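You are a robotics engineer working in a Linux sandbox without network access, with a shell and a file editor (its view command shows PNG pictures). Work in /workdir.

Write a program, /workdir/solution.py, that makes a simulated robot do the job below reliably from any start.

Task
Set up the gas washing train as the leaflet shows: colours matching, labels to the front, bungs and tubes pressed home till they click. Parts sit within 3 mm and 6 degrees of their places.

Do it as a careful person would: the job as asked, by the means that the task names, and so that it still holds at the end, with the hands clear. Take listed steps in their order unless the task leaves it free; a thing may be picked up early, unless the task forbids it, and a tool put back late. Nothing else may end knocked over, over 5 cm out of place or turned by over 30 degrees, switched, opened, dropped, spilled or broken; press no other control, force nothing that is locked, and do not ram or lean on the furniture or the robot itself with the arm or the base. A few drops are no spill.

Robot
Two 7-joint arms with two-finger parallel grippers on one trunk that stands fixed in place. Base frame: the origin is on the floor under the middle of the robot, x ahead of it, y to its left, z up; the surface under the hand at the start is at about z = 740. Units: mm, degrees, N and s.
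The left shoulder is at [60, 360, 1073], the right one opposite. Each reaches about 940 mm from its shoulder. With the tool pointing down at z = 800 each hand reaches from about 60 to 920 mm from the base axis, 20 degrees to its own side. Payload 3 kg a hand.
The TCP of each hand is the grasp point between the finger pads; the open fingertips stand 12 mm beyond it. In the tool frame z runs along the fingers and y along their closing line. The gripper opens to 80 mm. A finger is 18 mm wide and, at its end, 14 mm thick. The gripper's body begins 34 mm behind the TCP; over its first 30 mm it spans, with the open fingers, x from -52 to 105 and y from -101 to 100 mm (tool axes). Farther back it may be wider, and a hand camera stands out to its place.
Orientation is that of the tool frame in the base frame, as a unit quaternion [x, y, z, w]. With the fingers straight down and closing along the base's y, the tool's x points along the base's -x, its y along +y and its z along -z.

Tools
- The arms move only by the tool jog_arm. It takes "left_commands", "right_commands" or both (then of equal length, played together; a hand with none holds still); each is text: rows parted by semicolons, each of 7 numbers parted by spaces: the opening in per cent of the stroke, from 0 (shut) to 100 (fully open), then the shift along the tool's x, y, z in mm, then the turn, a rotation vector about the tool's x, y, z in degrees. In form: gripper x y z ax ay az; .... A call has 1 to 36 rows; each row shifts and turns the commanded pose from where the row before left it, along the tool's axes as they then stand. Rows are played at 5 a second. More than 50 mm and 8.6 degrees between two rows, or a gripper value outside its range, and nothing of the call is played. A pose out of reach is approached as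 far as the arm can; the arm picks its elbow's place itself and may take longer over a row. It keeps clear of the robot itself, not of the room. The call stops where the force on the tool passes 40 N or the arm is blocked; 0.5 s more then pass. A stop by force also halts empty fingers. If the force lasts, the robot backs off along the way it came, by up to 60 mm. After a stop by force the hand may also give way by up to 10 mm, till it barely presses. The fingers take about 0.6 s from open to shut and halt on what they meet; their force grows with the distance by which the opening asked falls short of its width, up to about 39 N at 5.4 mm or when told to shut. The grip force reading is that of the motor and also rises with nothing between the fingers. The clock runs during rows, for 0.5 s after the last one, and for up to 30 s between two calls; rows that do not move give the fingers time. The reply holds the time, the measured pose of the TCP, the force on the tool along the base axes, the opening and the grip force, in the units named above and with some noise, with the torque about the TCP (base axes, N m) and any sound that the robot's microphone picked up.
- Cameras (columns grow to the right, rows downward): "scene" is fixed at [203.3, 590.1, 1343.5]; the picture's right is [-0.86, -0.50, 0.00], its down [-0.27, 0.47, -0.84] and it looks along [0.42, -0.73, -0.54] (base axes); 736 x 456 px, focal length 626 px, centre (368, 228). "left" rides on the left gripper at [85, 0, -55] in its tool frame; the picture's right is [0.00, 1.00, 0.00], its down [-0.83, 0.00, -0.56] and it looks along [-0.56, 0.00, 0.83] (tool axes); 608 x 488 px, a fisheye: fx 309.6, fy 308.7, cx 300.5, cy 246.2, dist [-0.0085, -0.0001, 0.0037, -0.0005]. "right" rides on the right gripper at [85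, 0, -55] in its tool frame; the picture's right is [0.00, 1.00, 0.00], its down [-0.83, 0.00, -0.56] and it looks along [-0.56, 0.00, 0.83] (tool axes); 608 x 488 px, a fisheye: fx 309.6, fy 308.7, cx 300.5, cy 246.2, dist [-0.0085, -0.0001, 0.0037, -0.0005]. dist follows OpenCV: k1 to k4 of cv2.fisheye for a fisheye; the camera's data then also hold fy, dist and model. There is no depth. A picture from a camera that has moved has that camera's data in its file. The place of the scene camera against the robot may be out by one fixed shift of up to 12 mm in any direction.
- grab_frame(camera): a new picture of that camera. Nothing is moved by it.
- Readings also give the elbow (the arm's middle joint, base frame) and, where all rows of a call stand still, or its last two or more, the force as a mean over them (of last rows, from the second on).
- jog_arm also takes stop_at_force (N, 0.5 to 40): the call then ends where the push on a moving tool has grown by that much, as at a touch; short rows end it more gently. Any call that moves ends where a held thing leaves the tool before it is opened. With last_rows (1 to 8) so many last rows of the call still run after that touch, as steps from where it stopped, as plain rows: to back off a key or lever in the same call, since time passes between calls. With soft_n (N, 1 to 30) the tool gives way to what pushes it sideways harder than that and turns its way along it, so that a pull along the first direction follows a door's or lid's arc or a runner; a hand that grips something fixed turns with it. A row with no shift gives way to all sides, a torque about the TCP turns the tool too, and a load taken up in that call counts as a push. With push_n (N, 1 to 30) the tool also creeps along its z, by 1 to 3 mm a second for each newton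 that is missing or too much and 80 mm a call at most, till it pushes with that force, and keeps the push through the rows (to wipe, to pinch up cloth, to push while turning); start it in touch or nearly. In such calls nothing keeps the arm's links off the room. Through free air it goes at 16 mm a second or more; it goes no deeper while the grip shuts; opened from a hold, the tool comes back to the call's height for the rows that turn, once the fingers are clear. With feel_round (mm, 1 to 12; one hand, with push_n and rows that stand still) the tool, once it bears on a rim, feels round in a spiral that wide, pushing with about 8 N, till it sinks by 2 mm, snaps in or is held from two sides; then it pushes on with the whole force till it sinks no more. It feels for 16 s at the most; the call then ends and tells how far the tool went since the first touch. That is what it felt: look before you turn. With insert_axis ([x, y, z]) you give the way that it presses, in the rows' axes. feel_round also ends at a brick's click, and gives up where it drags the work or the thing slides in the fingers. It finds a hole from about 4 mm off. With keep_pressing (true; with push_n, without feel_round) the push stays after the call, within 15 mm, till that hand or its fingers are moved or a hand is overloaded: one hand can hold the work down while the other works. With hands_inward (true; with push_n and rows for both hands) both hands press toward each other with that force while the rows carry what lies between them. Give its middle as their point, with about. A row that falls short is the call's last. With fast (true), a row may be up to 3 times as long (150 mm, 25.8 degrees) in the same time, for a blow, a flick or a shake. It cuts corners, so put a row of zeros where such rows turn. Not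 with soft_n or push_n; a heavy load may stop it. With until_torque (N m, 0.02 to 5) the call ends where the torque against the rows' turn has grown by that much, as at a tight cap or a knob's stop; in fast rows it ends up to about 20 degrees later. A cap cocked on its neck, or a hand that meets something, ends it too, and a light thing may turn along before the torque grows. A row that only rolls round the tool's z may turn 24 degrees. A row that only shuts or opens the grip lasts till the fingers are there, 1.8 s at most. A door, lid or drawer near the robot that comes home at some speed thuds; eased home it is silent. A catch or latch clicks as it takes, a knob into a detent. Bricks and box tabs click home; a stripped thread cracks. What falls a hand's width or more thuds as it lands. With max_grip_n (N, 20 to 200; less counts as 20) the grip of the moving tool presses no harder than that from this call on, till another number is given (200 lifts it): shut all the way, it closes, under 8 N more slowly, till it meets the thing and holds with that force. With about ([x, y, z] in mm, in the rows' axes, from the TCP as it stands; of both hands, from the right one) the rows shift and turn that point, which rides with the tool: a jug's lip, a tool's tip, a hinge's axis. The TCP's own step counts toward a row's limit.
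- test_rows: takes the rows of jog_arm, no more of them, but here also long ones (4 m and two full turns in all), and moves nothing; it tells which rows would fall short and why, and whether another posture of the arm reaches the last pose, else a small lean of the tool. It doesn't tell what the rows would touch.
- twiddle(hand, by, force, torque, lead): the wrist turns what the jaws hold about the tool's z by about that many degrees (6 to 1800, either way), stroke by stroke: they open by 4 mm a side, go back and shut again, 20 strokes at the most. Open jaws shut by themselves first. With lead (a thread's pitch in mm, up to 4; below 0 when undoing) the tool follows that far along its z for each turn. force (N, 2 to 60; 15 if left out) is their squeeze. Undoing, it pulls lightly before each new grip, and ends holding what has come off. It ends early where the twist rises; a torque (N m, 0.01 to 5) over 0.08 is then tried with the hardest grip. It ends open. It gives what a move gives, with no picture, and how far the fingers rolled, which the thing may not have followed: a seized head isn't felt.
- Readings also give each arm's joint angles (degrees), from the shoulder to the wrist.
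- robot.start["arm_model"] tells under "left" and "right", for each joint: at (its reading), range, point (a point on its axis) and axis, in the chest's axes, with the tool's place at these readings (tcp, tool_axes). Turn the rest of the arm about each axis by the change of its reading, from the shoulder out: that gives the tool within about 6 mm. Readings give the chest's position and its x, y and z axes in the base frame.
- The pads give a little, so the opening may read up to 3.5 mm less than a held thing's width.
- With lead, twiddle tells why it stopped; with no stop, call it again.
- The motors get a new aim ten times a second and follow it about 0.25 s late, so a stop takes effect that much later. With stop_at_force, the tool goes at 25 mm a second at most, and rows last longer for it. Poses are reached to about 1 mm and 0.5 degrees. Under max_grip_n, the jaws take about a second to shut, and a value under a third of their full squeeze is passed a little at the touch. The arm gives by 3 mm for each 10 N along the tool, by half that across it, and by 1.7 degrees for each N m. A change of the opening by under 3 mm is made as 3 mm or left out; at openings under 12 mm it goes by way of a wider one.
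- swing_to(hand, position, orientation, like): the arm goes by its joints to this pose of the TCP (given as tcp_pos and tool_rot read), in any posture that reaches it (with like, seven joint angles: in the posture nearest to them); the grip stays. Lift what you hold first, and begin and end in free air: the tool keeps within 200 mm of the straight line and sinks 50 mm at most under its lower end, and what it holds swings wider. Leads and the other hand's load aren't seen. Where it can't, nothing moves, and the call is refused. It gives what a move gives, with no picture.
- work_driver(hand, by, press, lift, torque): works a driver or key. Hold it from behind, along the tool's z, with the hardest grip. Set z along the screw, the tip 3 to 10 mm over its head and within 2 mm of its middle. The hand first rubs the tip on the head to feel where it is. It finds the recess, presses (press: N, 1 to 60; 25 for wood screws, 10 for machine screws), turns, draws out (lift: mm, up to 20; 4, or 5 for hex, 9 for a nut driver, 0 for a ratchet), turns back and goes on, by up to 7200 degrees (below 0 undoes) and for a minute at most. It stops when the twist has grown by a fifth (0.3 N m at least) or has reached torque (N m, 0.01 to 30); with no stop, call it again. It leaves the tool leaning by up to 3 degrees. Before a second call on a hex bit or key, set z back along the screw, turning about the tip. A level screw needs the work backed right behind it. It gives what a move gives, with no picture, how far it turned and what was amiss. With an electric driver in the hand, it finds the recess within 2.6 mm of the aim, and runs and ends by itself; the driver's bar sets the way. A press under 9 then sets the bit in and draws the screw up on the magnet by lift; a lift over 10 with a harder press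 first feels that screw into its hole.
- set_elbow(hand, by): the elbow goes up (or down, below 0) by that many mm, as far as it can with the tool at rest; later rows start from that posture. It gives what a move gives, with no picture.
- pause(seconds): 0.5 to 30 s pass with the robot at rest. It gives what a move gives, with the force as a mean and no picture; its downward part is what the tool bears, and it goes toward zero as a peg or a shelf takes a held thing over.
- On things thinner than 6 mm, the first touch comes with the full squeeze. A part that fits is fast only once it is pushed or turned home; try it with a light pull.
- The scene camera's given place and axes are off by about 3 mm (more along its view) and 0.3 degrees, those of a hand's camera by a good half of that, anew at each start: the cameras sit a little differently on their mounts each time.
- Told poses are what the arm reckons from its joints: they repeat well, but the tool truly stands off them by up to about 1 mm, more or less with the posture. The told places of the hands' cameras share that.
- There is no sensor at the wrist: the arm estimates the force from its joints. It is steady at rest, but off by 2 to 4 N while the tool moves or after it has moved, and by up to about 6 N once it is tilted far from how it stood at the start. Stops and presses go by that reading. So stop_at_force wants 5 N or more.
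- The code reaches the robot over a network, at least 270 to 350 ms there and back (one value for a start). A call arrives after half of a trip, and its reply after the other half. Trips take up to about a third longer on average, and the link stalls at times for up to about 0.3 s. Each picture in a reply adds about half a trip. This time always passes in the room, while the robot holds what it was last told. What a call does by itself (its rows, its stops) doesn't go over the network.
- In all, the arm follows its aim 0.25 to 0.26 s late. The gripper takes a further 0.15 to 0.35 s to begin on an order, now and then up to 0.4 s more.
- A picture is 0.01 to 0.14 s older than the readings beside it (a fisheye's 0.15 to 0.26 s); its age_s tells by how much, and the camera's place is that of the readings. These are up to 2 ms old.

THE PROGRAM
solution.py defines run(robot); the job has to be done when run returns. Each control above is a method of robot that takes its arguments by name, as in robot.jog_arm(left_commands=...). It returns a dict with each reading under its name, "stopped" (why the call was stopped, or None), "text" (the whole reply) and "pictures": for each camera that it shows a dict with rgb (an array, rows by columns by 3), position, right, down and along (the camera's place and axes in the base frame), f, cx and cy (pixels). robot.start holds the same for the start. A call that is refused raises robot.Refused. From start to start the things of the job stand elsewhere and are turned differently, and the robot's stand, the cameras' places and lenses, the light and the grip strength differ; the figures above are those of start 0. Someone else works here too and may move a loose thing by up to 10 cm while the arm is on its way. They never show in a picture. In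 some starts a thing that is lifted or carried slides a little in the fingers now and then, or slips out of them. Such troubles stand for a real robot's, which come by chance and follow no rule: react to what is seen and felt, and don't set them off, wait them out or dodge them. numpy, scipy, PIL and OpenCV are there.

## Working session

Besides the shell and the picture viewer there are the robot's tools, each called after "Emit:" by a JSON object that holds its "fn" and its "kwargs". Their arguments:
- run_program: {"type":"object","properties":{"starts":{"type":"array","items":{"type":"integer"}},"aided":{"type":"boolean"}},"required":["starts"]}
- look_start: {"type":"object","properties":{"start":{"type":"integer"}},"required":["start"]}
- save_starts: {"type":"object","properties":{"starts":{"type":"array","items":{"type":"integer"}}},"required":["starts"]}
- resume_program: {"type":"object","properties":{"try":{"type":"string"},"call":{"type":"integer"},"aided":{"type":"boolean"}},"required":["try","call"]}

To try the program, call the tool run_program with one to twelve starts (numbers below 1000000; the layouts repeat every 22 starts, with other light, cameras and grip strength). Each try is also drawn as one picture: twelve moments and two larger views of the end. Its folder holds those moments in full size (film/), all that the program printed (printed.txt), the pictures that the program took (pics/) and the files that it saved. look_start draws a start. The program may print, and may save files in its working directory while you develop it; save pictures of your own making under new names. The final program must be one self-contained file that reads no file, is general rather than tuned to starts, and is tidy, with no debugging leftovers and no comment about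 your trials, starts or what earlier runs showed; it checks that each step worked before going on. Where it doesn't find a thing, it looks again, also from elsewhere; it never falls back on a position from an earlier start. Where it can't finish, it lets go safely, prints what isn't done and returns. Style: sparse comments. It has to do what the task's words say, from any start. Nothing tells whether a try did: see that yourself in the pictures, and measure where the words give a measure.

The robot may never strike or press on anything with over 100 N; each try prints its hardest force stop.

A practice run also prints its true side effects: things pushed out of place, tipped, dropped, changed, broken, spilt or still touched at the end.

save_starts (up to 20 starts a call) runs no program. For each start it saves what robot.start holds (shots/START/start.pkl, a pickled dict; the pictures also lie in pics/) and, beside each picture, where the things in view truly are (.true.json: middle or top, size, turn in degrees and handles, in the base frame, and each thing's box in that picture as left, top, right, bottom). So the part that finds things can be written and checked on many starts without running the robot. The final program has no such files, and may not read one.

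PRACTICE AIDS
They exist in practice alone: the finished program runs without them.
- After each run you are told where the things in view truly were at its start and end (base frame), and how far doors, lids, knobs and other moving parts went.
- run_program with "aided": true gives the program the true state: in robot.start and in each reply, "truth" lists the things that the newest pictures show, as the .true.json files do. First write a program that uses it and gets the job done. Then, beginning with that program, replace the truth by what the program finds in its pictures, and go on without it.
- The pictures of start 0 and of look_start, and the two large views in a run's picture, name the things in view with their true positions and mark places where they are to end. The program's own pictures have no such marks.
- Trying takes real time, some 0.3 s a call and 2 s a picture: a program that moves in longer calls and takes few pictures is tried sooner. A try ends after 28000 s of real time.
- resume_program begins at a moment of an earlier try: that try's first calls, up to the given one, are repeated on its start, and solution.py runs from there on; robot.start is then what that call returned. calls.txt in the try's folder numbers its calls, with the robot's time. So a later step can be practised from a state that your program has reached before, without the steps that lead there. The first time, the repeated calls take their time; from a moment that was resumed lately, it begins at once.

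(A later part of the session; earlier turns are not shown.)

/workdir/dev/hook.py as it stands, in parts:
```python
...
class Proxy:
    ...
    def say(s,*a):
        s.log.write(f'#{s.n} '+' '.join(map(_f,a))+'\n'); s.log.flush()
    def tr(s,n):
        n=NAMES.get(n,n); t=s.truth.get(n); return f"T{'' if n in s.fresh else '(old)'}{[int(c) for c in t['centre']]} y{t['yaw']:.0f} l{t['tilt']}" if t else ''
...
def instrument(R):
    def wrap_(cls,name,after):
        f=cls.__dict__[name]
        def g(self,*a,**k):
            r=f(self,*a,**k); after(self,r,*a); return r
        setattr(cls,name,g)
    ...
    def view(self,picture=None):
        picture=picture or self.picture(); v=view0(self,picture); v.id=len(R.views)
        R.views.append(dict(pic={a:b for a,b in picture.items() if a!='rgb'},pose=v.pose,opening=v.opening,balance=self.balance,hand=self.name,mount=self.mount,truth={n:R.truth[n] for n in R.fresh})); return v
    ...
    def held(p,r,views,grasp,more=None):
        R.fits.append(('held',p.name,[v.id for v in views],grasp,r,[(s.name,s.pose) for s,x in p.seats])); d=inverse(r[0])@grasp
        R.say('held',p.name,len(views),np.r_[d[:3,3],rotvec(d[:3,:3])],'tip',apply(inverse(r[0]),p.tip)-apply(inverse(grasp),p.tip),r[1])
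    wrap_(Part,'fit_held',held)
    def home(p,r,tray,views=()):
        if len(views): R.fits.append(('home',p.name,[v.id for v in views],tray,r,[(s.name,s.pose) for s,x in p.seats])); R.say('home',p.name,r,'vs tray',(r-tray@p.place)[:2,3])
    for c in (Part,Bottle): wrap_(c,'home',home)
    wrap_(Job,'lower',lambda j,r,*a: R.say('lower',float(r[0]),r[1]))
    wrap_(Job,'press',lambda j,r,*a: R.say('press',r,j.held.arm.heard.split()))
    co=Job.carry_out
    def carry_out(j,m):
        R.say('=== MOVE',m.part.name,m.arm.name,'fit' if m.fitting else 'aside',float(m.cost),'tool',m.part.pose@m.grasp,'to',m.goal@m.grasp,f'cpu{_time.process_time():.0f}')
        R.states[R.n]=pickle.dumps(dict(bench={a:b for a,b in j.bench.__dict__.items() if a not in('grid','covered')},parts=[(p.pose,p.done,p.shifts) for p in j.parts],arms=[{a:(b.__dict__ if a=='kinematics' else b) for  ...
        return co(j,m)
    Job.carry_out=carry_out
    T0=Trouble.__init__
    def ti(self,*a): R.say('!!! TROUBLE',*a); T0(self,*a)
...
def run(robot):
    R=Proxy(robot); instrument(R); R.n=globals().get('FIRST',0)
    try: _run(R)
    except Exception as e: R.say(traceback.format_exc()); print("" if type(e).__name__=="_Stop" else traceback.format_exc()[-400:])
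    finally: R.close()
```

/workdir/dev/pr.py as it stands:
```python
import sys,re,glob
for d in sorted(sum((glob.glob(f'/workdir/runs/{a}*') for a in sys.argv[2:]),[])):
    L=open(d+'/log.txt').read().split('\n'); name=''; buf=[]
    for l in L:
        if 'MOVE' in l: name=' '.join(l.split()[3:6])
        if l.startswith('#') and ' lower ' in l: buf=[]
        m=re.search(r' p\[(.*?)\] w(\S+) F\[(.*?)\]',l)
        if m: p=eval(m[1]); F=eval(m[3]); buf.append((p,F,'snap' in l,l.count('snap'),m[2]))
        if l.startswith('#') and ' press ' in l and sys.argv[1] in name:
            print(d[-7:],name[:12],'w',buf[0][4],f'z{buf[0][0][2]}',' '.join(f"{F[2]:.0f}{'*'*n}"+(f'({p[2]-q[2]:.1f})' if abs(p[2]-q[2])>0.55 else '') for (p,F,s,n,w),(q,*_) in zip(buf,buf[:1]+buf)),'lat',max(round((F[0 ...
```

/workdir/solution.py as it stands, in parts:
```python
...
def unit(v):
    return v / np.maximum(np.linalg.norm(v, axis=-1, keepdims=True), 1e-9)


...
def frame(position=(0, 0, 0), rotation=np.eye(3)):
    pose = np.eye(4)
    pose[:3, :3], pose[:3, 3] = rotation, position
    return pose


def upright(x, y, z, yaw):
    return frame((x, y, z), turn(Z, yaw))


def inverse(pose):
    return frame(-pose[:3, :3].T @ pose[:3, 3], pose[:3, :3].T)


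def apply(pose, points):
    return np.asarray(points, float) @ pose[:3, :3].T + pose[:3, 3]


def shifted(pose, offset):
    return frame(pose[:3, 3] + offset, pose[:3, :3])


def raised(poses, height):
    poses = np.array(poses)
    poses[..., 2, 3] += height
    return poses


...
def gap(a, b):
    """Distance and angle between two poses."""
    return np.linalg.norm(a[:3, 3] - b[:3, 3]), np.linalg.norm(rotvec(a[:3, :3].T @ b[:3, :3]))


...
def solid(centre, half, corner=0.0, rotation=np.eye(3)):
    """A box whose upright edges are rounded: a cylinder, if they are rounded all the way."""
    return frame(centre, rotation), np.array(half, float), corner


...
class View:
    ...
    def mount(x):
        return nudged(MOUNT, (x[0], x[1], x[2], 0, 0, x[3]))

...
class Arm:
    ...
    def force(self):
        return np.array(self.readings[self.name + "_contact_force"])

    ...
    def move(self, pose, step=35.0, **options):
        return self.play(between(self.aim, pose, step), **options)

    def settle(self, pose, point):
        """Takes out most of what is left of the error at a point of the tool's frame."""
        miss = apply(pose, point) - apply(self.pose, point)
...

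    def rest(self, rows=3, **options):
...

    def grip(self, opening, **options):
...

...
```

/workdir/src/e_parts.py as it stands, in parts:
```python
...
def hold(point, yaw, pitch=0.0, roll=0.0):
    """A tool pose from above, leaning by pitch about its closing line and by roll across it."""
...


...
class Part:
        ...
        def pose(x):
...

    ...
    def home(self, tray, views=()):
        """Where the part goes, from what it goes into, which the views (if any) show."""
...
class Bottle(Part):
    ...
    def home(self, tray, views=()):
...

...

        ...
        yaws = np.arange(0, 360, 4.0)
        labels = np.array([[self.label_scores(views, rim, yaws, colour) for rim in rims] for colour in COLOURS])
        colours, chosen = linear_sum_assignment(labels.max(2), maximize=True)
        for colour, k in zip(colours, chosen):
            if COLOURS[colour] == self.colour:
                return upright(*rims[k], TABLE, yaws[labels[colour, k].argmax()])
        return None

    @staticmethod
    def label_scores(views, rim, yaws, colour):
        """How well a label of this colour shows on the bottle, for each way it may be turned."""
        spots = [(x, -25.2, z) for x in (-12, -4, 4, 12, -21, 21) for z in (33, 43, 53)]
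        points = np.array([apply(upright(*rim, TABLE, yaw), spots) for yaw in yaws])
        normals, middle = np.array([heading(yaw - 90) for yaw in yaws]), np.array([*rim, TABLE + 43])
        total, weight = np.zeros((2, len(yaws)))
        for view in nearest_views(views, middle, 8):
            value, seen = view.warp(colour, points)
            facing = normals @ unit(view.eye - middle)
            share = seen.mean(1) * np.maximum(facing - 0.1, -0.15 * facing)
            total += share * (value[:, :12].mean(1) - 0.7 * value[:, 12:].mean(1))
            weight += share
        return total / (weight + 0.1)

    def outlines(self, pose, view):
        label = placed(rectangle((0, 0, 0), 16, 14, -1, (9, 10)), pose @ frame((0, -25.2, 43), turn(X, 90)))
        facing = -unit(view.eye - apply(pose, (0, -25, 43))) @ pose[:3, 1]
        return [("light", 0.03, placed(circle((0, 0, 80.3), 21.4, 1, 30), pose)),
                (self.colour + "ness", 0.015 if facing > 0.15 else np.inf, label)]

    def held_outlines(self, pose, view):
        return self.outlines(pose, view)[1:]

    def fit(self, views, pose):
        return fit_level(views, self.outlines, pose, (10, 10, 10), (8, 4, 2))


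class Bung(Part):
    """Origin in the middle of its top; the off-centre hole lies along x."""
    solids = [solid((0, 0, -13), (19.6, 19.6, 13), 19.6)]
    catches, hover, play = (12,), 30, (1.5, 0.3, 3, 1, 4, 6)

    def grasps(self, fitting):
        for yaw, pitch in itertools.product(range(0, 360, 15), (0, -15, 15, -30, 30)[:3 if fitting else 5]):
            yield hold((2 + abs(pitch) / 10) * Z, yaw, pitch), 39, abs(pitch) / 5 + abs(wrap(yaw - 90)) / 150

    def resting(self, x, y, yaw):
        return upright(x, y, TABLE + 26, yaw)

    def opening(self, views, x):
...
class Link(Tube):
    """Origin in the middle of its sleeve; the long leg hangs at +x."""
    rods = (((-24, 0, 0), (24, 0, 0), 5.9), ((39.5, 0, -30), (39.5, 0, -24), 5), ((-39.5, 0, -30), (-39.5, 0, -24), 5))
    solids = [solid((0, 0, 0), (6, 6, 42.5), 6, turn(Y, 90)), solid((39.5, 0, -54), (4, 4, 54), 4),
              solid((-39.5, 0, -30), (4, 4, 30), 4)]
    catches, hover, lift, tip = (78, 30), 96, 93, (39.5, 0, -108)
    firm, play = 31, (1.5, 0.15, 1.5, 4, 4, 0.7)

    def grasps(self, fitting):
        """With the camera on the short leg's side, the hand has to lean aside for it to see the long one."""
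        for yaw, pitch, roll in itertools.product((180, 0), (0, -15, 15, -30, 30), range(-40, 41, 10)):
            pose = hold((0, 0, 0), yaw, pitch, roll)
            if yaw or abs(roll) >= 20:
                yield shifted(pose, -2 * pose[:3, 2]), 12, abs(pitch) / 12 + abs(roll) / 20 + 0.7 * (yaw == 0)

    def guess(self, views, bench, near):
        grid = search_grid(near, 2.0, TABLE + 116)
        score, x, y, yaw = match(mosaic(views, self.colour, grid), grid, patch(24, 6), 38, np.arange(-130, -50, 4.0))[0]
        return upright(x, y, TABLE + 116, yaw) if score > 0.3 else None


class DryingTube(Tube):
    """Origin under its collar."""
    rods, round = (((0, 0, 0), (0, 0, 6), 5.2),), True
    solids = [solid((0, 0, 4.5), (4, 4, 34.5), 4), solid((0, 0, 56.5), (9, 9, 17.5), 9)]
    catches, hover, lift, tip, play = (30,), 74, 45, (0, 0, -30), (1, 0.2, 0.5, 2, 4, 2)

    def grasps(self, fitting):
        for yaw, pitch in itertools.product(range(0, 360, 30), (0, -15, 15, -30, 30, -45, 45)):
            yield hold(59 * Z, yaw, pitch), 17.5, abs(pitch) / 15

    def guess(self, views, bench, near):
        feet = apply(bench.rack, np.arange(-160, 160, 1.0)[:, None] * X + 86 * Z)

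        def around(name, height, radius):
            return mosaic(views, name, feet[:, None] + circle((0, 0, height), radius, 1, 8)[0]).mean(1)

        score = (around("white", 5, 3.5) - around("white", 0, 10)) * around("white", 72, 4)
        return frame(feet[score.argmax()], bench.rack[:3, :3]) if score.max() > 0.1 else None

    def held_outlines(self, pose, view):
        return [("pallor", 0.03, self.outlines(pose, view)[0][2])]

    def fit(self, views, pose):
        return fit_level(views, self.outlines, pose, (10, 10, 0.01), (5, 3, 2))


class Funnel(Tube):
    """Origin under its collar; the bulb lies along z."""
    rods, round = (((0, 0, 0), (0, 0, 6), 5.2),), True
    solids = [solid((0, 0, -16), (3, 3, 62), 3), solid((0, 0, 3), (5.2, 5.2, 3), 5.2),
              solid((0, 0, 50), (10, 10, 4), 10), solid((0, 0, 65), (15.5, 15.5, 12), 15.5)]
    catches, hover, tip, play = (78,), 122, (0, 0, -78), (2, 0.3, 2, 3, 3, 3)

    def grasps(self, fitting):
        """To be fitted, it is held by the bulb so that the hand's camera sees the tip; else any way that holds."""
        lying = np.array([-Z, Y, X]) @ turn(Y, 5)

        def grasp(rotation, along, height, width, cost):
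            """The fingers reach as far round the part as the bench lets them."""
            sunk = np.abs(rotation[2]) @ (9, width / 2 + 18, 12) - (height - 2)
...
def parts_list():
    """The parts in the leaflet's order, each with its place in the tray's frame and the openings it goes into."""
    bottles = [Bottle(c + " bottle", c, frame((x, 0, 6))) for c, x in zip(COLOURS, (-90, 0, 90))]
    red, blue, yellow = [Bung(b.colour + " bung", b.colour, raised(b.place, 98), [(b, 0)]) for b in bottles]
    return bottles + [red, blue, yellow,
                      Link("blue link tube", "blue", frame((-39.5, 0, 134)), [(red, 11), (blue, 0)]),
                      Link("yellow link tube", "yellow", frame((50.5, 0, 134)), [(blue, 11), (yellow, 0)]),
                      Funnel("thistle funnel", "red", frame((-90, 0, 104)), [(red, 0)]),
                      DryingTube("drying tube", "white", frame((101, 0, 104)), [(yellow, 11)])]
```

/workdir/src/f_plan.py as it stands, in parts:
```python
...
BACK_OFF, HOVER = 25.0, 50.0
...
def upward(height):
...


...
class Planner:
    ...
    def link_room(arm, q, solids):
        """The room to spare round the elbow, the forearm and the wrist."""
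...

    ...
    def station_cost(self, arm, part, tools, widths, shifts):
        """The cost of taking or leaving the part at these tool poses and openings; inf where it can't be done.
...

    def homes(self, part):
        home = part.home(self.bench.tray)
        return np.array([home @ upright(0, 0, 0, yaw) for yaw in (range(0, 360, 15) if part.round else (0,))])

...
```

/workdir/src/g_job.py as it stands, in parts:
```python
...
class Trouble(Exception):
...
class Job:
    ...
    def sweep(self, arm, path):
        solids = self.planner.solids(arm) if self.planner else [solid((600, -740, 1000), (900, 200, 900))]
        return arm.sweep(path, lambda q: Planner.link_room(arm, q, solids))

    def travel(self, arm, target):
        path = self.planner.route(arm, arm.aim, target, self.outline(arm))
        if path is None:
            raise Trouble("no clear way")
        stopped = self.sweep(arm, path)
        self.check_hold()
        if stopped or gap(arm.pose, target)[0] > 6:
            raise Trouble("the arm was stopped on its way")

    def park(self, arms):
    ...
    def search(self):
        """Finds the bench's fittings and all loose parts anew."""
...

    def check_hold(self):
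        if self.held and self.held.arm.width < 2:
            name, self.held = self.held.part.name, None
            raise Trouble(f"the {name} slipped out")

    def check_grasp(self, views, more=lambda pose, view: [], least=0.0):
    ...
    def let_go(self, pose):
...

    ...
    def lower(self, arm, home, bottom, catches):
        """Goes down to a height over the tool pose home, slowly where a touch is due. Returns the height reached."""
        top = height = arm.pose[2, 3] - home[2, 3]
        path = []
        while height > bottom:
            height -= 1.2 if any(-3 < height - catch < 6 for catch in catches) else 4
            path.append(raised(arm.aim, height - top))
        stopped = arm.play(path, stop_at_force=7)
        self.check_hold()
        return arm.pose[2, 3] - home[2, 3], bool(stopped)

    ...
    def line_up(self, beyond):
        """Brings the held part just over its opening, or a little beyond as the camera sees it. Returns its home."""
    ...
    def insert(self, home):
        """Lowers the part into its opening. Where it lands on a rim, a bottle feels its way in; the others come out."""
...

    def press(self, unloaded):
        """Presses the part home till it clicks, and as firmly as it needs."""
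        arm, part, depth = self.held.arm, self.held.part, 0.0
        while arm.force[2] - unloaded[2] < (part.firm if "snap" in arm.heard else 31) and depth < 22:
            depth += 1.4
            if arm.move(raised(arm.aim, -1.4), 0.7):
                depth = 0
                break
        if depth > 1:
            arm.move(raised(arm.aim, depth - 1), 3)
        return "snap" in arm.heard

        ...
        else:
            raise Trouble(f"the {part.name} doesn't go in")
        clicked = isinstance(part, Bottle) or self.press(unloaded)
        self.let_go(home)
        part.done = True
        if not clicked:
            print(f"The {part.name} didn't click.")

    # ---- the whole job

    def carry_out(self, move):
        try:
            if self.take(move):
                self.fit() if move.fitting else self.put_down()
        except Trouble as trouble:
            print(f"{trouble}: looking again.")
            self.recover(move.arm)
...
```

```bash
cd /workdir && for s in 44 45 46 49 50 51 52 64; do echo -n "$s: "; awk '/MOVE/{f=1} /held .* 2 \[/ && f {f=0; print}' runs/022_start$s/log.txt | sed -E 's/^#[0-9]+ held (.)[a-z]* (..)[a-z ]* 2 \[([^]]*)\] tip.*/\1\2 \3/' | awk -F'[ ,]+' '{printf("%s(%.0f,%.0f,%.0f) ",$1,$2,$4,$6)}'; echo; done; ./lg 022_start46 36 75 130
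```

```text
44: rbo(0,-0,-0) bbo(-0,-0,0) ybo(-0,-0,1) rbu(-1,1,-1) bbu(-0,1,-1) ybu(-0,1,-1) bli(1,0,0) yli(1,-0,0) tfu(1,-0,0) dtu(0,0,0) 
45: rbo(0,0,0) bbo(-0,-0,0) ybo(0,0,1) rbu(3,-2,-0) bbu(-1,2,-1) ybu(-2,2,-1) bli(-0,1,0) yli(-0,1,0) tfu(0,-1,-1) tfu(0,-1,-0) dtu(0,0,2) 
46: rbo(-1,-0,0) bbo(-1,-0,0) ybo(-1,-0,0) rbu(-1,1,-1) bbu(1,-0,-0) ybu(-1,0,-1) bli(-0,1,2) tfu(-0,-1,3) dtu(0,-0,0) 
49: rbo(-0,-1,-0) bbo(-0,-1,-0) ybo(0,0,0) rbu(-1,0,-1) bbu(-1,1,-1) ybu(0,1,-1) bli(-0,-0,2) yli(1,-0,0) tfu(0,-1,3) tfu(0,-1,2) dtu(0,0,1) 
50: rbo(-0,0,0) bbo(0,0,0) ybo(-0,-0,0) rbu(-1,0,-1) bbu(0,1,-0) ybu(-2,2,-1) bli(-1,1,2) yli(0,0,3) tfu(-0,1,-1) dtu(-0,-0,-1) 
51: rbo(-0,-0,-0) bbo(0,-0,-0) rbu(1,1,-1) bbu(-1,1,-1) bli(-0,0,0) tfu(-0,-1,2) 
52: rbo(-0,-0,-0) bbo(-1,-0,-0) ybo(0,0,0) rbu(-1,-1,-0) bbu(-0,1,-1) ybu(-1,1,-1) bli(1,-1,2) yli(-0,0,0) tfu(-0,-1,1) dtu(-0,-0,-3) 
64: rbo(0,-0,0) bbo(-0,0,0) ybo(2,-0,-2) ybo(0,0,-0) rbu(0,0,-1) bbu(-1,1,-1) ybu(-2,1,-0) bli(1,-0,0) yli(0,0,1) tfu(-0,-0,-0) dtu(-0,-0,-4) 
36 jog r  p[440.8,-349.8,1099.5] w79.9 F[0.6,-1.0,-0.7]  
#36 === MOVE red bottle right aside 0.00 tool [632.1 -321.7 797.0 y-174.5 l180.0] to [450.0 -10.0 797.0 y-30.0 l180.0] cpu48
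37 jog r  p[636.1,-359.5,871.6] w79.9 F[0.1,0.2,0.3]  
39 jog r  p[628.2,-284.1,872.3] w79.9 F[-0.1,-1.3,1.0]  
#40 refit red bottle 2 [631.9 -321.8 740.0 y-85.2 l0.0] 0.71 0.97 T[631,-322,782] y-86 l0
41 jog r  p[628.1,-283.9,872.4] w65.9 F[0.8,-1.3,-0.5]  
42 jog r  p[631.4,-321.0,872.7] w65.9 F[0.4,0.1,-0.2]  
43 jog r  p[631.7,-322.6,821.6] w65.9 F[-0.1,0.4,0.7]  
#44 refit red bottle 3 [632.0 -321.6 740.0 y-85.5 l0.0] 0.67 0.74 T[631,-322,782] y-86 l0
45 jog r stop=9 p[631.4,-321.8,797.0] w65.9 F[0.2,0.3,0.1]  
46 jog r  p[631.3,-321.7,797.0] w49.7 F[0.4,0.4,0.1]  
47 jog r stop=14 p[631.7,-321.4,827.2] w49.7 F[-0.1,-0.7,-2.2]  
48 jog r  p[470.5,-42.1,826.6] w43.5 F[3.0,-2.7,9.7]  
49 swi r  p[470.6,-41.8,826.3] w43.5 F[0.9,-0.8,-0.3]  
50 jog r  p[452.3,-10.4,826.2] w43.5 F[1.4,-0.8,7.8]  
51 jog r stop=7 p[451.5,-10.4,826.1] w43.5 F[2.5,-0.5,0.3] STOP2 force
#51 lower 29.10 True
52 jog r  p[450.9,-10.5,825.9] w60.5 F[0.4,0.0,-0.8]  
53 jog r  p[450.5,-10.5,901.0] w60.5 F[0.0,0.7,-1.2]  
#53 === MOVE red bottle left fit 0.00 tool [450.0 -10.0 797.0 y-30.0 l180.0] to [685.1 150.2 803.0 y-179.9 l180.0] cpu50
54 jog r  p[438.4,-349.5,1101.5] w60.5 F[0.8,0.2,-1.1]  
55 jog l  p[467.5,23.2,871.8] w79.9 F[-1.3,2.1,1.2]  
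57 jog l  p[430.0,-41.9,871.0] w79.9 F[0.5,1.7,1.1]  
#58 refit red bottle 2 [445.2 -6.7 740.0 y66.8 l0.0] 0.71 0.87 T[444,-7,782] y67 l0
59 jog l  p[430.1,-41.9,871.7] w65.9 F[-0.3,1.3,1.3]  
60 jog l  p[445.0,-6.3,872.2] w65.9 F[-0.1,0.1,0.5]  
61 jog l  p[445.2,-6.5,822.0] w65.9 F[-2.2,0.7,2.6]  
#62 refit red bottle 3 [445.0 -6.9 740.0 y67.2 l0.0] 0.68 0.74 T[444,-7,782] y67 l0
63 jog l stop=9 p[445.1,-6.8,796.7] w65.9 F[-0.4,0.0,1.5]  
64 jog l  p[445.1,-6.7,796.8] w49.7 F[-0.1,-0.1,1.5]  
65 jog l stop=14 p[444.7,-6.2,826.6] w49.7 F[-0.3,-1.4,-0.3]  
66 jog l  p[685.5,112.9,838.2] w49.7 F[0.0,-0.6,-0.5]  
67 swi l  p[685.5,112.9,837.8] w49.7 F[0.3,0.3,-0.5]  
69 jog l  p[685.3,188.2,837.5] w49.7 F[-0.2,-2.1,0.5]  
#70 held red bottle 2 [-0.6,0.0,-0.5,0.1,0.1,0.2] tip [-0.5,-0.1,-0.5] 1.00
#70 home red bottle [685.6 150.5 746.0 y-89.9 l0.0] vs tray [0.5,0.2]
71 jog l  p[684.6,150.3,833.8] w49.7 F[1.3,0.2,1.0]  
#72 held red bottle 1 [-0.1,0.0,0.2,0.0,0.1,-0.0] tip [-0.1,-0.0,0.2] 1.00
73 jog l  p[685.6,150.7,825.3] w49.7 F[-1.3,-0.8,1.2]  
74 jog l  p[684.4,150.5,824.4] w49.7 F[-0.2,-0.7,2.0]  
75 jog l stop=7 p[685.0,150.4,816.7] w49.7 F[-0.6,-2.0,2.6] STOP9 force
#75 lower 14.53 True
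```

```bash
cd /workdir && python3 - <<'P'
import re,glob
for s in (44,45,46,49,50,51,52,64):
    L=open(f'runs/022_start{s}/log.txt').read().split('\n')
    out=[]
    cur=None
    for i,l in enumerate(L):
        if 'MOVE' in l: cur=l.split()[3:7]; ps=[]; home=None
        if cur and cur[1]=='bottle' and cur[3]=='fit':
            m=re.search(r'home .* \[([-\d.]+) ([-\d.]+) .*vs tray \[(.*)\]',l)
            if m: home=(float(m[1]),float(m[2]),m[3])
            if ' lower ' in l:
                j=i-1
                while L[j].startswith('#'): j-=1
                p=[float(x) for x in re.search(r'p\[(.*?)\]',L[j])[1].split(',')]
                ps.append((round(p[0]-home[0],1),round(p[1]-home[1],1)))
                if float(l.split()[2])<3: out.append(f'{cur[0][0]}{cur[2][0]} '+'>'.join(f'{a},{b}' for a,b in ps[-2:]))
    print(s,' | '.join(out))
P
python3 dev/pr.py "blue link" 022_start44 2>&1 | cut -c1-400
```

```text
44 rl 0.2,0.2 | bl -0.3,-0.2 | yl -0.4,-0.1>-1.3,-0.3
45 rr 0.1,0.6 | bl 0.8,0.1>0.0,0.3 | yl 0.3,-0.1>-0.2,0.4
46 rl -0.6,-0.1>-1.6,0.3 | bl -0.9,0.1>-1.9,-0.2 | yl -0.8,-0.3>-1.2,-0.9
49 rl -0.6,-0.1>-1.4,1.0 | bl 0.9,0.3>0.0,-1.1 | yr 0.3,0.4>-0.5,-0.8
50 rl 0.4,0.5>-0.5,-0.3 | bl 0.8,-0.8>-0.6,-0.5 | yl -0.4,0.0>-1.2,0.2
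51 rr 2.9,0.1>2.2,-0.7 | bl 1.1,0.0
52 rr 0.2,0.4>1.8,0.0 | bl 0.7,0.2>-1.0,0.4 | yl 0.3,-0.1
64 rr 0.3,0.1 | bl -0.8,-0.1 | yl 0.3,0.1>-0.3,0.9
start44 blue link tu w 10.5 z875.5 8 10 14 15 18 20 22 25 26 28(-0.8) 28(-1.8) 30 32 34 4 lat 8
```

```bash
cd /workdir && ./lg 022_start52 336 394 125 | grep -vE "jog . +p" | sed 's/thistle funnel//' | head -60
```

```text
#338 refit  3 [566.9 301.9 750.1 y6.7 l85.0] 0.44 1.00 T[567,303,749] y-101 l85
339 jog l stop=9 p[629.7,308.9,757.6] w47.0 F[1.9,-0.4,0.9]  
341 jog l stop=14 p[630.9,309.9,851.7] w28.8 F[-0.3,0.0,-1.8]  
343 swi l  p[607.6,129.5,1029.7] w28.8 F[-0.2,-1.0,-1.3]  
#346 held  2 [-0.3,-0.0,-0.8,0.6,1.2,-0.4] tip [2.0,-1.9,-3.0] 0.53
#346 home  [586.5 98.1 844.0 y-89.9 l0.0] vs tray [1.6,-0.7]
#348 held  1 [0.4,-0.2,0.3,0.2,-1.2,0.4] tip [-1.8,0.2,2.4] 0.48
#348 held  1 [-0.0,-0.1,0.2,0.2,-0.8,0.3] tip [-1.5,0.0,1.5] 0.49
#348 home  [586.5 98.1 844.0 y-89.9 l0.0] vs tray [1.6,-0.7]
#350 held  1 [-0.2,-0.0,-0.6,-0.0,0.3,0.0] tip [0.3,0.0,-1.0] 0.44
#350 held  1 [0.3,-0.0,-0.1,0.1,-0.5,0.1] tip [-0.6,-0.0,0.8] 0.47
#350 home  [586.5 98.1 844.0 y-89.9 l0.0] vs tray [1.6,-0.7]
353 jog l stop=7 p[587.9,96.7,985.0] w28.8 F[0.4,-0.9,3.3] STOP7 force
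#353 lower 77.99 True
354 jog l stop=14 p[587.8,96.8,999.9] w28.8 F[2.0,0.2,-1.4]  
#358 held  2 [-0.1,-0.0,-1.1,-0.1,2.5,0.1] tip [4.4,0.3,-5.2] 0.46
#358 home  [586.5 98.1 844.0 y-89.9 l0.0] vs tray [1.6,-0.7]
#360 held  1 [0.4,0.0,0.0,0.1,-0.3,-0.1] tip [-0.1,-0.2,0.6] 0.52
#360 held  1 [0.7,0.1,0.4,0.0,-2.7,-0.1] tip [-4.3,-0.1,5.0] 0.57
#360 home  [586.5 98.1 844.0 y-89.9 l0.0] vs tray [1.6,-0.7]
#362 held  1 [-0.3,0.0,-0.3,0.0,0.2,-0.0] tip [-0.0,0.0,-0.6] 0.43
#362 held  1 [0.1,0.0,-0.2,0.0,-0.2,-0.0] tip [-0.1,0.0,0.0] 0.49
#362 home  [586.5 98.1 844.0 y-89.9 l0.0] vs tray [1.6,-0.7]
365 jog l stop=7 p[585.1,98.5,984.1] w28.8 F[0.8,-0.5,2.3] STOP7 force
#365 lower 77.37 True
366 jog l stop=14 p[585.7,98.7,999.7] w28.8 F[0.3,-1.0,-1.0]  
#370 held  2 [0.2,0.2,-0.8,0.1,1.2,0.1] tip [2.3,0.1,-2.7] 0.40
#370 home  [586.5 98.1 844.0 y-89.9 l0.0] vs tray [1.6,-0.7]
#372 held  1 [-0.4,-0.0,-0.4,0.0,0.6,-0.0] tip [0.6,-0.1,-1.4] 0.49
#372 held  1 [0.5,-0.1,0.5,-0.1,-1.8,-0.1] tip [-2.8,-0.1,3.5] 0.45
#372 home  [586.5 98.1 844.0 y-89.9 l0.0] vs tray [1.6,-0.7]
375 jog l stop=7 p[589.2,96.9,985.1] w28.8 F[0.0,0.2,2.7] STOP6 force
#375 lower 78.76 True
376 jog l stop=14 p[589.1,96.9,999.6] w28.8 F[0.6,-0.9,-0.8]  
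#380 held  2 [0.1,0.2,-0.4,0.2,1.6,0.2] tip [2.9,0.2,-3.0] 0.46
#380 home  [586.5 98.1 844.0 y-89.9 l0.0] vs tray [1.6,-0.7]
#382 held  1 [-0.1,-0.0,-0.1,0.0,-0.9,-0.0] tip [-1.8,-0.1,1.5] 0.43
#382 held  1 [0.5,-0.1,0.1,-0.1,-1.0,-0.1] tip [-1.4,0.0,1.7] 0.54
#382 home  [586.5 98.1 844.0 y-89.9 l0.0] vs tray [1.6,-0.7]
#384 held  1 [0.0,-0.1,-0.6,-0.1,0.1,-0.1] tip [0.2,0.1,-0.8] 0.47
#384 held  1 [0.3,-0.0,-0.2,0.0,-0.3,-0.0] tip [-0.2,-0.0,0.3] 0.50
#384 home  [586.5 98.1 844.0 y-89.9 l0.0] vs tray [1.6,-0.7]
387 jog l stop=7 p[583.3,99.0,908.8] w28.8 F[1.1,-0.1,2.3] STOP28 force
#387 lower 2.85 True
#393 press True ['snap']
```

```bash
cd /workdir && python3 - <<'P'
import re
p='src/g_job.py'; s=open(p).read()
s=s.replace('''        solids = self.planner.solids(arm) if self.planner else [solid((600, -740, 1000), (900, 200, 900))]
        return arm.sweep(path, lambda q: Planner.link_room(arm, q, solids))
''','''        """Plays a path through free air; with a load in short stretches, to check on it."""
        solids = self.planner.solids(arm) if self.planner else [solid((600, -740, 1000), (900, 200, 900))]
        stretch = 4 if self.held else len(path)
        for first in range(0, len(path), stretch):
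            stopped = arm.sweep(path[first:first + stretch], lambda q: Planner.link_room(arm, q, solids))
            self.check_hold(stopped)
            if stopped:
                raise Trouble("the arm was stopped on its way")
''')
s=s.replace('''        stopped = self.sweep(arm, path)
        self.check_hold()
        if stopped or gap(arm.pose, target)[0] > 6:
            raise Trouble("the arm was stopped on its way")
''','''        self.sweep(arm, path)
        if gap(arm.pose, target)[0] > 6:
            raise Trouble("the arm fell short")
''')
s=s.replace('''        self.check_hold()
        if stopped:
            raise Trouble(f"the {part.name} doesn't come free")''','''        self.check_hold(stopped)
        if stopped:
            raise Trouble(f"the {part.name} doesn't come free")''')
s=s.replace('''    def check_hold(self):
        if self.held and self.held.arm.width < 2:
            name, self.held = self.held.part.name, None
            raise Trouble(f"the {name} slipped out")
''','''    def check_hold(self, stopped=None):
        held = self.held
        if held and ("left the tool" in (stopped or "") or abs(held.arm.width - held.width) > 4.5):
            held.arm.rest()
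            if held.arm.width < 2:
                self.held = None
                raise Trouble(f"the {held.part.name} slipped out")
            self.held = held._replace(width=held.arm.width)
            raise Trouble(f"the {held.part.name} slid in the fingers")
''')
s=s.replace('''        stopped = arm.play(path, stop_at_force=7)
        self.check_hold()''','''        stopped = arm.play(path, stop_at_force=7)
        self.check_hold(stopped)''')
a=s.index('    def press(self, unloaded):'); b=s.index('    # ---- the whole job')
s=s[:a]+'''    @staticmethod
    def press(arm, unloaded, most, firm=0):
        """Presses down till it clicks and the force is firm. Returns whether it clicked."""
        depth = 0.0
        while arm.force[2] - unloaded[2] < (firm if "snap" in arm.heard else most) and depth < 22:
            depth += 1.4
            if arm.move(raised(arm.aim, -1.4), 0.7):
                depth = 0
                break
        if depth > 1:
            arm.move(raised(arm.aim, depth - 1), 3)
        return "snap" in arm.heard

    def push_home(self, arm, part):
        """Presses the part home with the shut fingertips. Returns whether it clicked."""
        arm.grip(0)
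        arm.heard = ""
        for spot in part.crown:
            tool = self.planner.touching(arm, part, spot)
            self.travel(arm, raised(tool, 14))
            unloaded = arm.force
            self.lower(arm, tool, -4, (1,))
            clicked = self.press(arm, unloaded, 33, part.firm)
            arm.move(raised(tool, 14), 6)
            if clicked:
                break
        arm.move(raised(tool, HOVER), 20)
        return clicked

    def fit(self):
        arm, part = self.held.arm, self.held.part
        for beyond in (0, 0, -2.5, 2.5, -5):
            home = self.line_up(beyond)
            arm.heard, unloaded = "", arm.force
            if self.insert(home):
                break
        else:
            raise Trouble(f"the {part.name} doesn't go in")
        clicked = isinstance(part, Bottle) or not part.firm and self.press(arm, unloaded, 30)
        self.let_go(home)
        part.done = True
        if not (clicked or self.push_home(arm, part)):
            print(f"The {part.name} didn't click.")

'''+s[b:]
open(p,'w').write(s)

p='src/f_plan.py'; s=open(p).read()
s=s.replace('''    def homes(self, part):''','''    def touching(self, arm, part, spot):
        """The pose of the shut hand in which its fingertips bear on a spot of the part."""
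        ways = list(itertools.product(range(0, 360, 30 if part.round else 180), (0, -15, 15, -30, 30)))
        tools = np.array([part.pose @ hold(spot, yaw, pitch) @ frame((9 * np.sign(-pitch), 0, -12)) for yaw, pitch in ways])
        costs = self.station_cost(arm, part, tools, 0, upward(20))
        return tools[np.argmin(costs + [abs(pitch) / 10 + gap(tool, arm.aim)[1] / 90 for tool, (_, pitch) in zip(tools, ways)])]

    def homes(self, part):''')
open(p,'w').write(s)

p='src/e_parts.py'; s=open(p).read()
s=s.replace('''    catches, hover, play = (12,), 30, (1.5, 0.3, 3, 1, 4, 6)''','''    catches, hover, crown, play = (12,), 30, [(0, 0, 0)], (0.2, 0.3, 3, 1, 4, 6)''')
s=s.replace('''    firm, play = 31, (1.5, 0.15, 1.5, 4, 4, 0.7)''','''    firm, crown, play = 30, [(x, 0, 6) for x in (0, 15, -15, 15)], (1.5, 0.15, 1.5, 4, 4, 0.7)''')
s=s.replace('''    catches, hover, lift, tip, play = (30,), 74, 45, (0, 0, -30), (1, 0.2, 0.5, 2, 4, 2)''','''    catches, hover, lift, tip = (30,), 74, 45, (0, 0, -30)
    crown, play = [(0, 0, 74)], (1, 0.2, 0.5, 2, 4, 2)''')
s=s.replace('''    catches, hover, tip, play = (78,), 122, (0, 0, -78), (2, 0.3, 2, 3, 3, 3)''','''    catches, hover, tip = (78,), 122, (0, 0, -78)
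    crown, play = [(0, 0, 77)], (2, 0.3, 2, 3, 3, 3)''')
open(p,'w').write(s)

p='dev/hook.py'; s=open(p).read()
s=s.replace("wrap_(Job,'press',lambda j,r,*a: R.say('press',r,j.held.arm.heard.split()))","""pr=Job.press
    def press(arm,*a):
        r=pr(arm,*a); R.say('press',r,arm.heard.split()); return r
    Job.press=staticmethod(press)""")
s=s.replace("R=Proxy(robot); instrument(R);","global R; R=Proxy(robot); instrument(R);")
open(p,'w').write(s)
P
cat > dev/map.py <<'P'

_insert=Job.insert
def _mapped(self,home):
    arm,part=self.held.arm,self.held.part
    if not isinstance(part,Tube): return _insert(self,home)
    grasp=self.held.grasp; tool=home@grasp; link=isinstance(part,Link)
    def peck(pose,catch,point,u,pic=False):
        t=pose@grasp
        arm.move(raised(t,catch+4),3); arm.settle(raised(t,catch+4),apply(inverse(grasp),point))
        h,st=self.lower(arm,t,catch-5,(catch,))
        d=apply(arm.pose@inverse(grasp),point)-apply(home,point)
        m=(float(d@u),float(d@np.cross(Z,u)))
        if pic: arm.view()
        R.say('PECK',part.name,m[0],m[1],float(h-catch),st,arm.force)
        arm.move(raised(arm.aim,catch+4-h),3)
        return not st
    if link:
        h,st=self.lower(arm,tool,36,(78,))
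        if st: arm.move(raised(arm.aim,93-h),4,stop_at_force=14); return False
        P=np.array([-39.5,0,-60]); u=home[:3,0]; T=np.array(part.tip,float)
        def at(a,b): return home@frame(T)@upright(a,0,0,-np.degrees(b/79))@frame(-T)
        ok=[(a,b) for a,b in ((0,0),(0,1.2),(0,2.4),(0,-1.2),(0,-2.4)) if peck(at(a,b),30,P,u,a==b==0)]
        if not ok: ok=[(a,b) for a,b in ((1.2,0),(-1.2,0),(1.2,1.2),(-1.2,1.2),(1.2,-1.2),(-1.2,-1.2),(2.4,0),(-2.4,0)) if peck(at(a,b),30,P,u)]
        best=at(*np.mean(ok,0)) if ok else home; c=30
    else:
        P=np.array(part.tip,float); c=part.catches[0]
        u=unit((apply(home,P)-apply(tool,arm.mount[:3,3]))*(1,1,0)); v=np.cross(Z,u)
        def at(a,b): return shifted(home,a*u+b*v)
        ok=[a for a in (0,1,2,3,4,-1) if peck(at(a,0),c,P,u,a in(0,4))]
        a=np.mean(ok) if ok else 2
        okb=[b for b in (-2,-1,1,2) if peck(at(a,b),c,P,u)]+[0]*bool(ok)
        best=at(a,np.mean(okb) if okb else 0)
    arm.move(raised(best@grasp,c+4),3); arm.settle(raised(best@grasp,c+4),apply(inverse(grasp),P))
    return _insert(self,best)
Job.insert=_mapped
_ph=Job.push_home
def _push(self,arm,part):
    r=_ph(self,arm,part)
    if isinstance(part,Link):
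        crown=part.crown
        for spot in crown[1:3]:
            part.crown=[spot]; _ph(self,arm,part); arm.view(); R.say('EXTRA',R.tr(part.name))
        part.crown=crown
    return r
Job.push_home=_push
P
./build dev/hook.py dev/map.py
export OMP_NUM_THREADS=1 OPENBLAS_NUM_THREADS=1; cat dev/st.py; python3 - <<'P'
import sys; sys.path.insert(0,'/workdir')
from solution import *
for pitch in (-30,0,30):
    t=hold((0,0,0),0,pitch)@frame((9*np.sign(-pitch),0,-12))
    print(pitch, np.round(apply(t,[(9,0,12),(-9,0,12)]),1).tolist())
P
```

```text
1848 solution.py
import sys,pickle,glob; sys.path.insert(0,'/workdir/dev')
from sv import *
np.set_printoptions(precision=1,suppress=True,linewidth=150)
def state(run,n):
    S=pickle.loads(pickle.load(open(glob.glob(f'/workdir/runs/{run}*')[0]+'/states.pkl','rb'))[n])
    b=Bench.__new__(Bench); b.__dict__=S['bench']; parts=parts_list()
    for p,s in zip(parts,S['parts']): p.pose,p.done,p.shifts=s
    arms=[]
    for d in S['arms']:
        a=Arm.__new__(Arm); a.__dict__=dict(d,readings=S['readings']); k=Kinematics.__new__(Kinematics); k.__dict__=a.kinematics; a.kinematics=k; arms.append(a)
    return Planner(arms,b,parts)
-30 [[-15.6, 0.0, -9.0], [0.0, 0.0, 0.0]]
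0 [[-9.0, 0.0, 0.0], [9.0, 0.0, 0.0]]
30 [[0.0, 0.0, 0.0], [15.6, 0.0, -9.0]]
```

```bash
cd /workdir && sed -i 's/9 \* np.sign(-pitch), 0, -12/9 * np.sign(pitch), 0, -12/' src/f_plan.py && ./build dev/hook.py dev/map.py
```

```text
1848 solution.py
```

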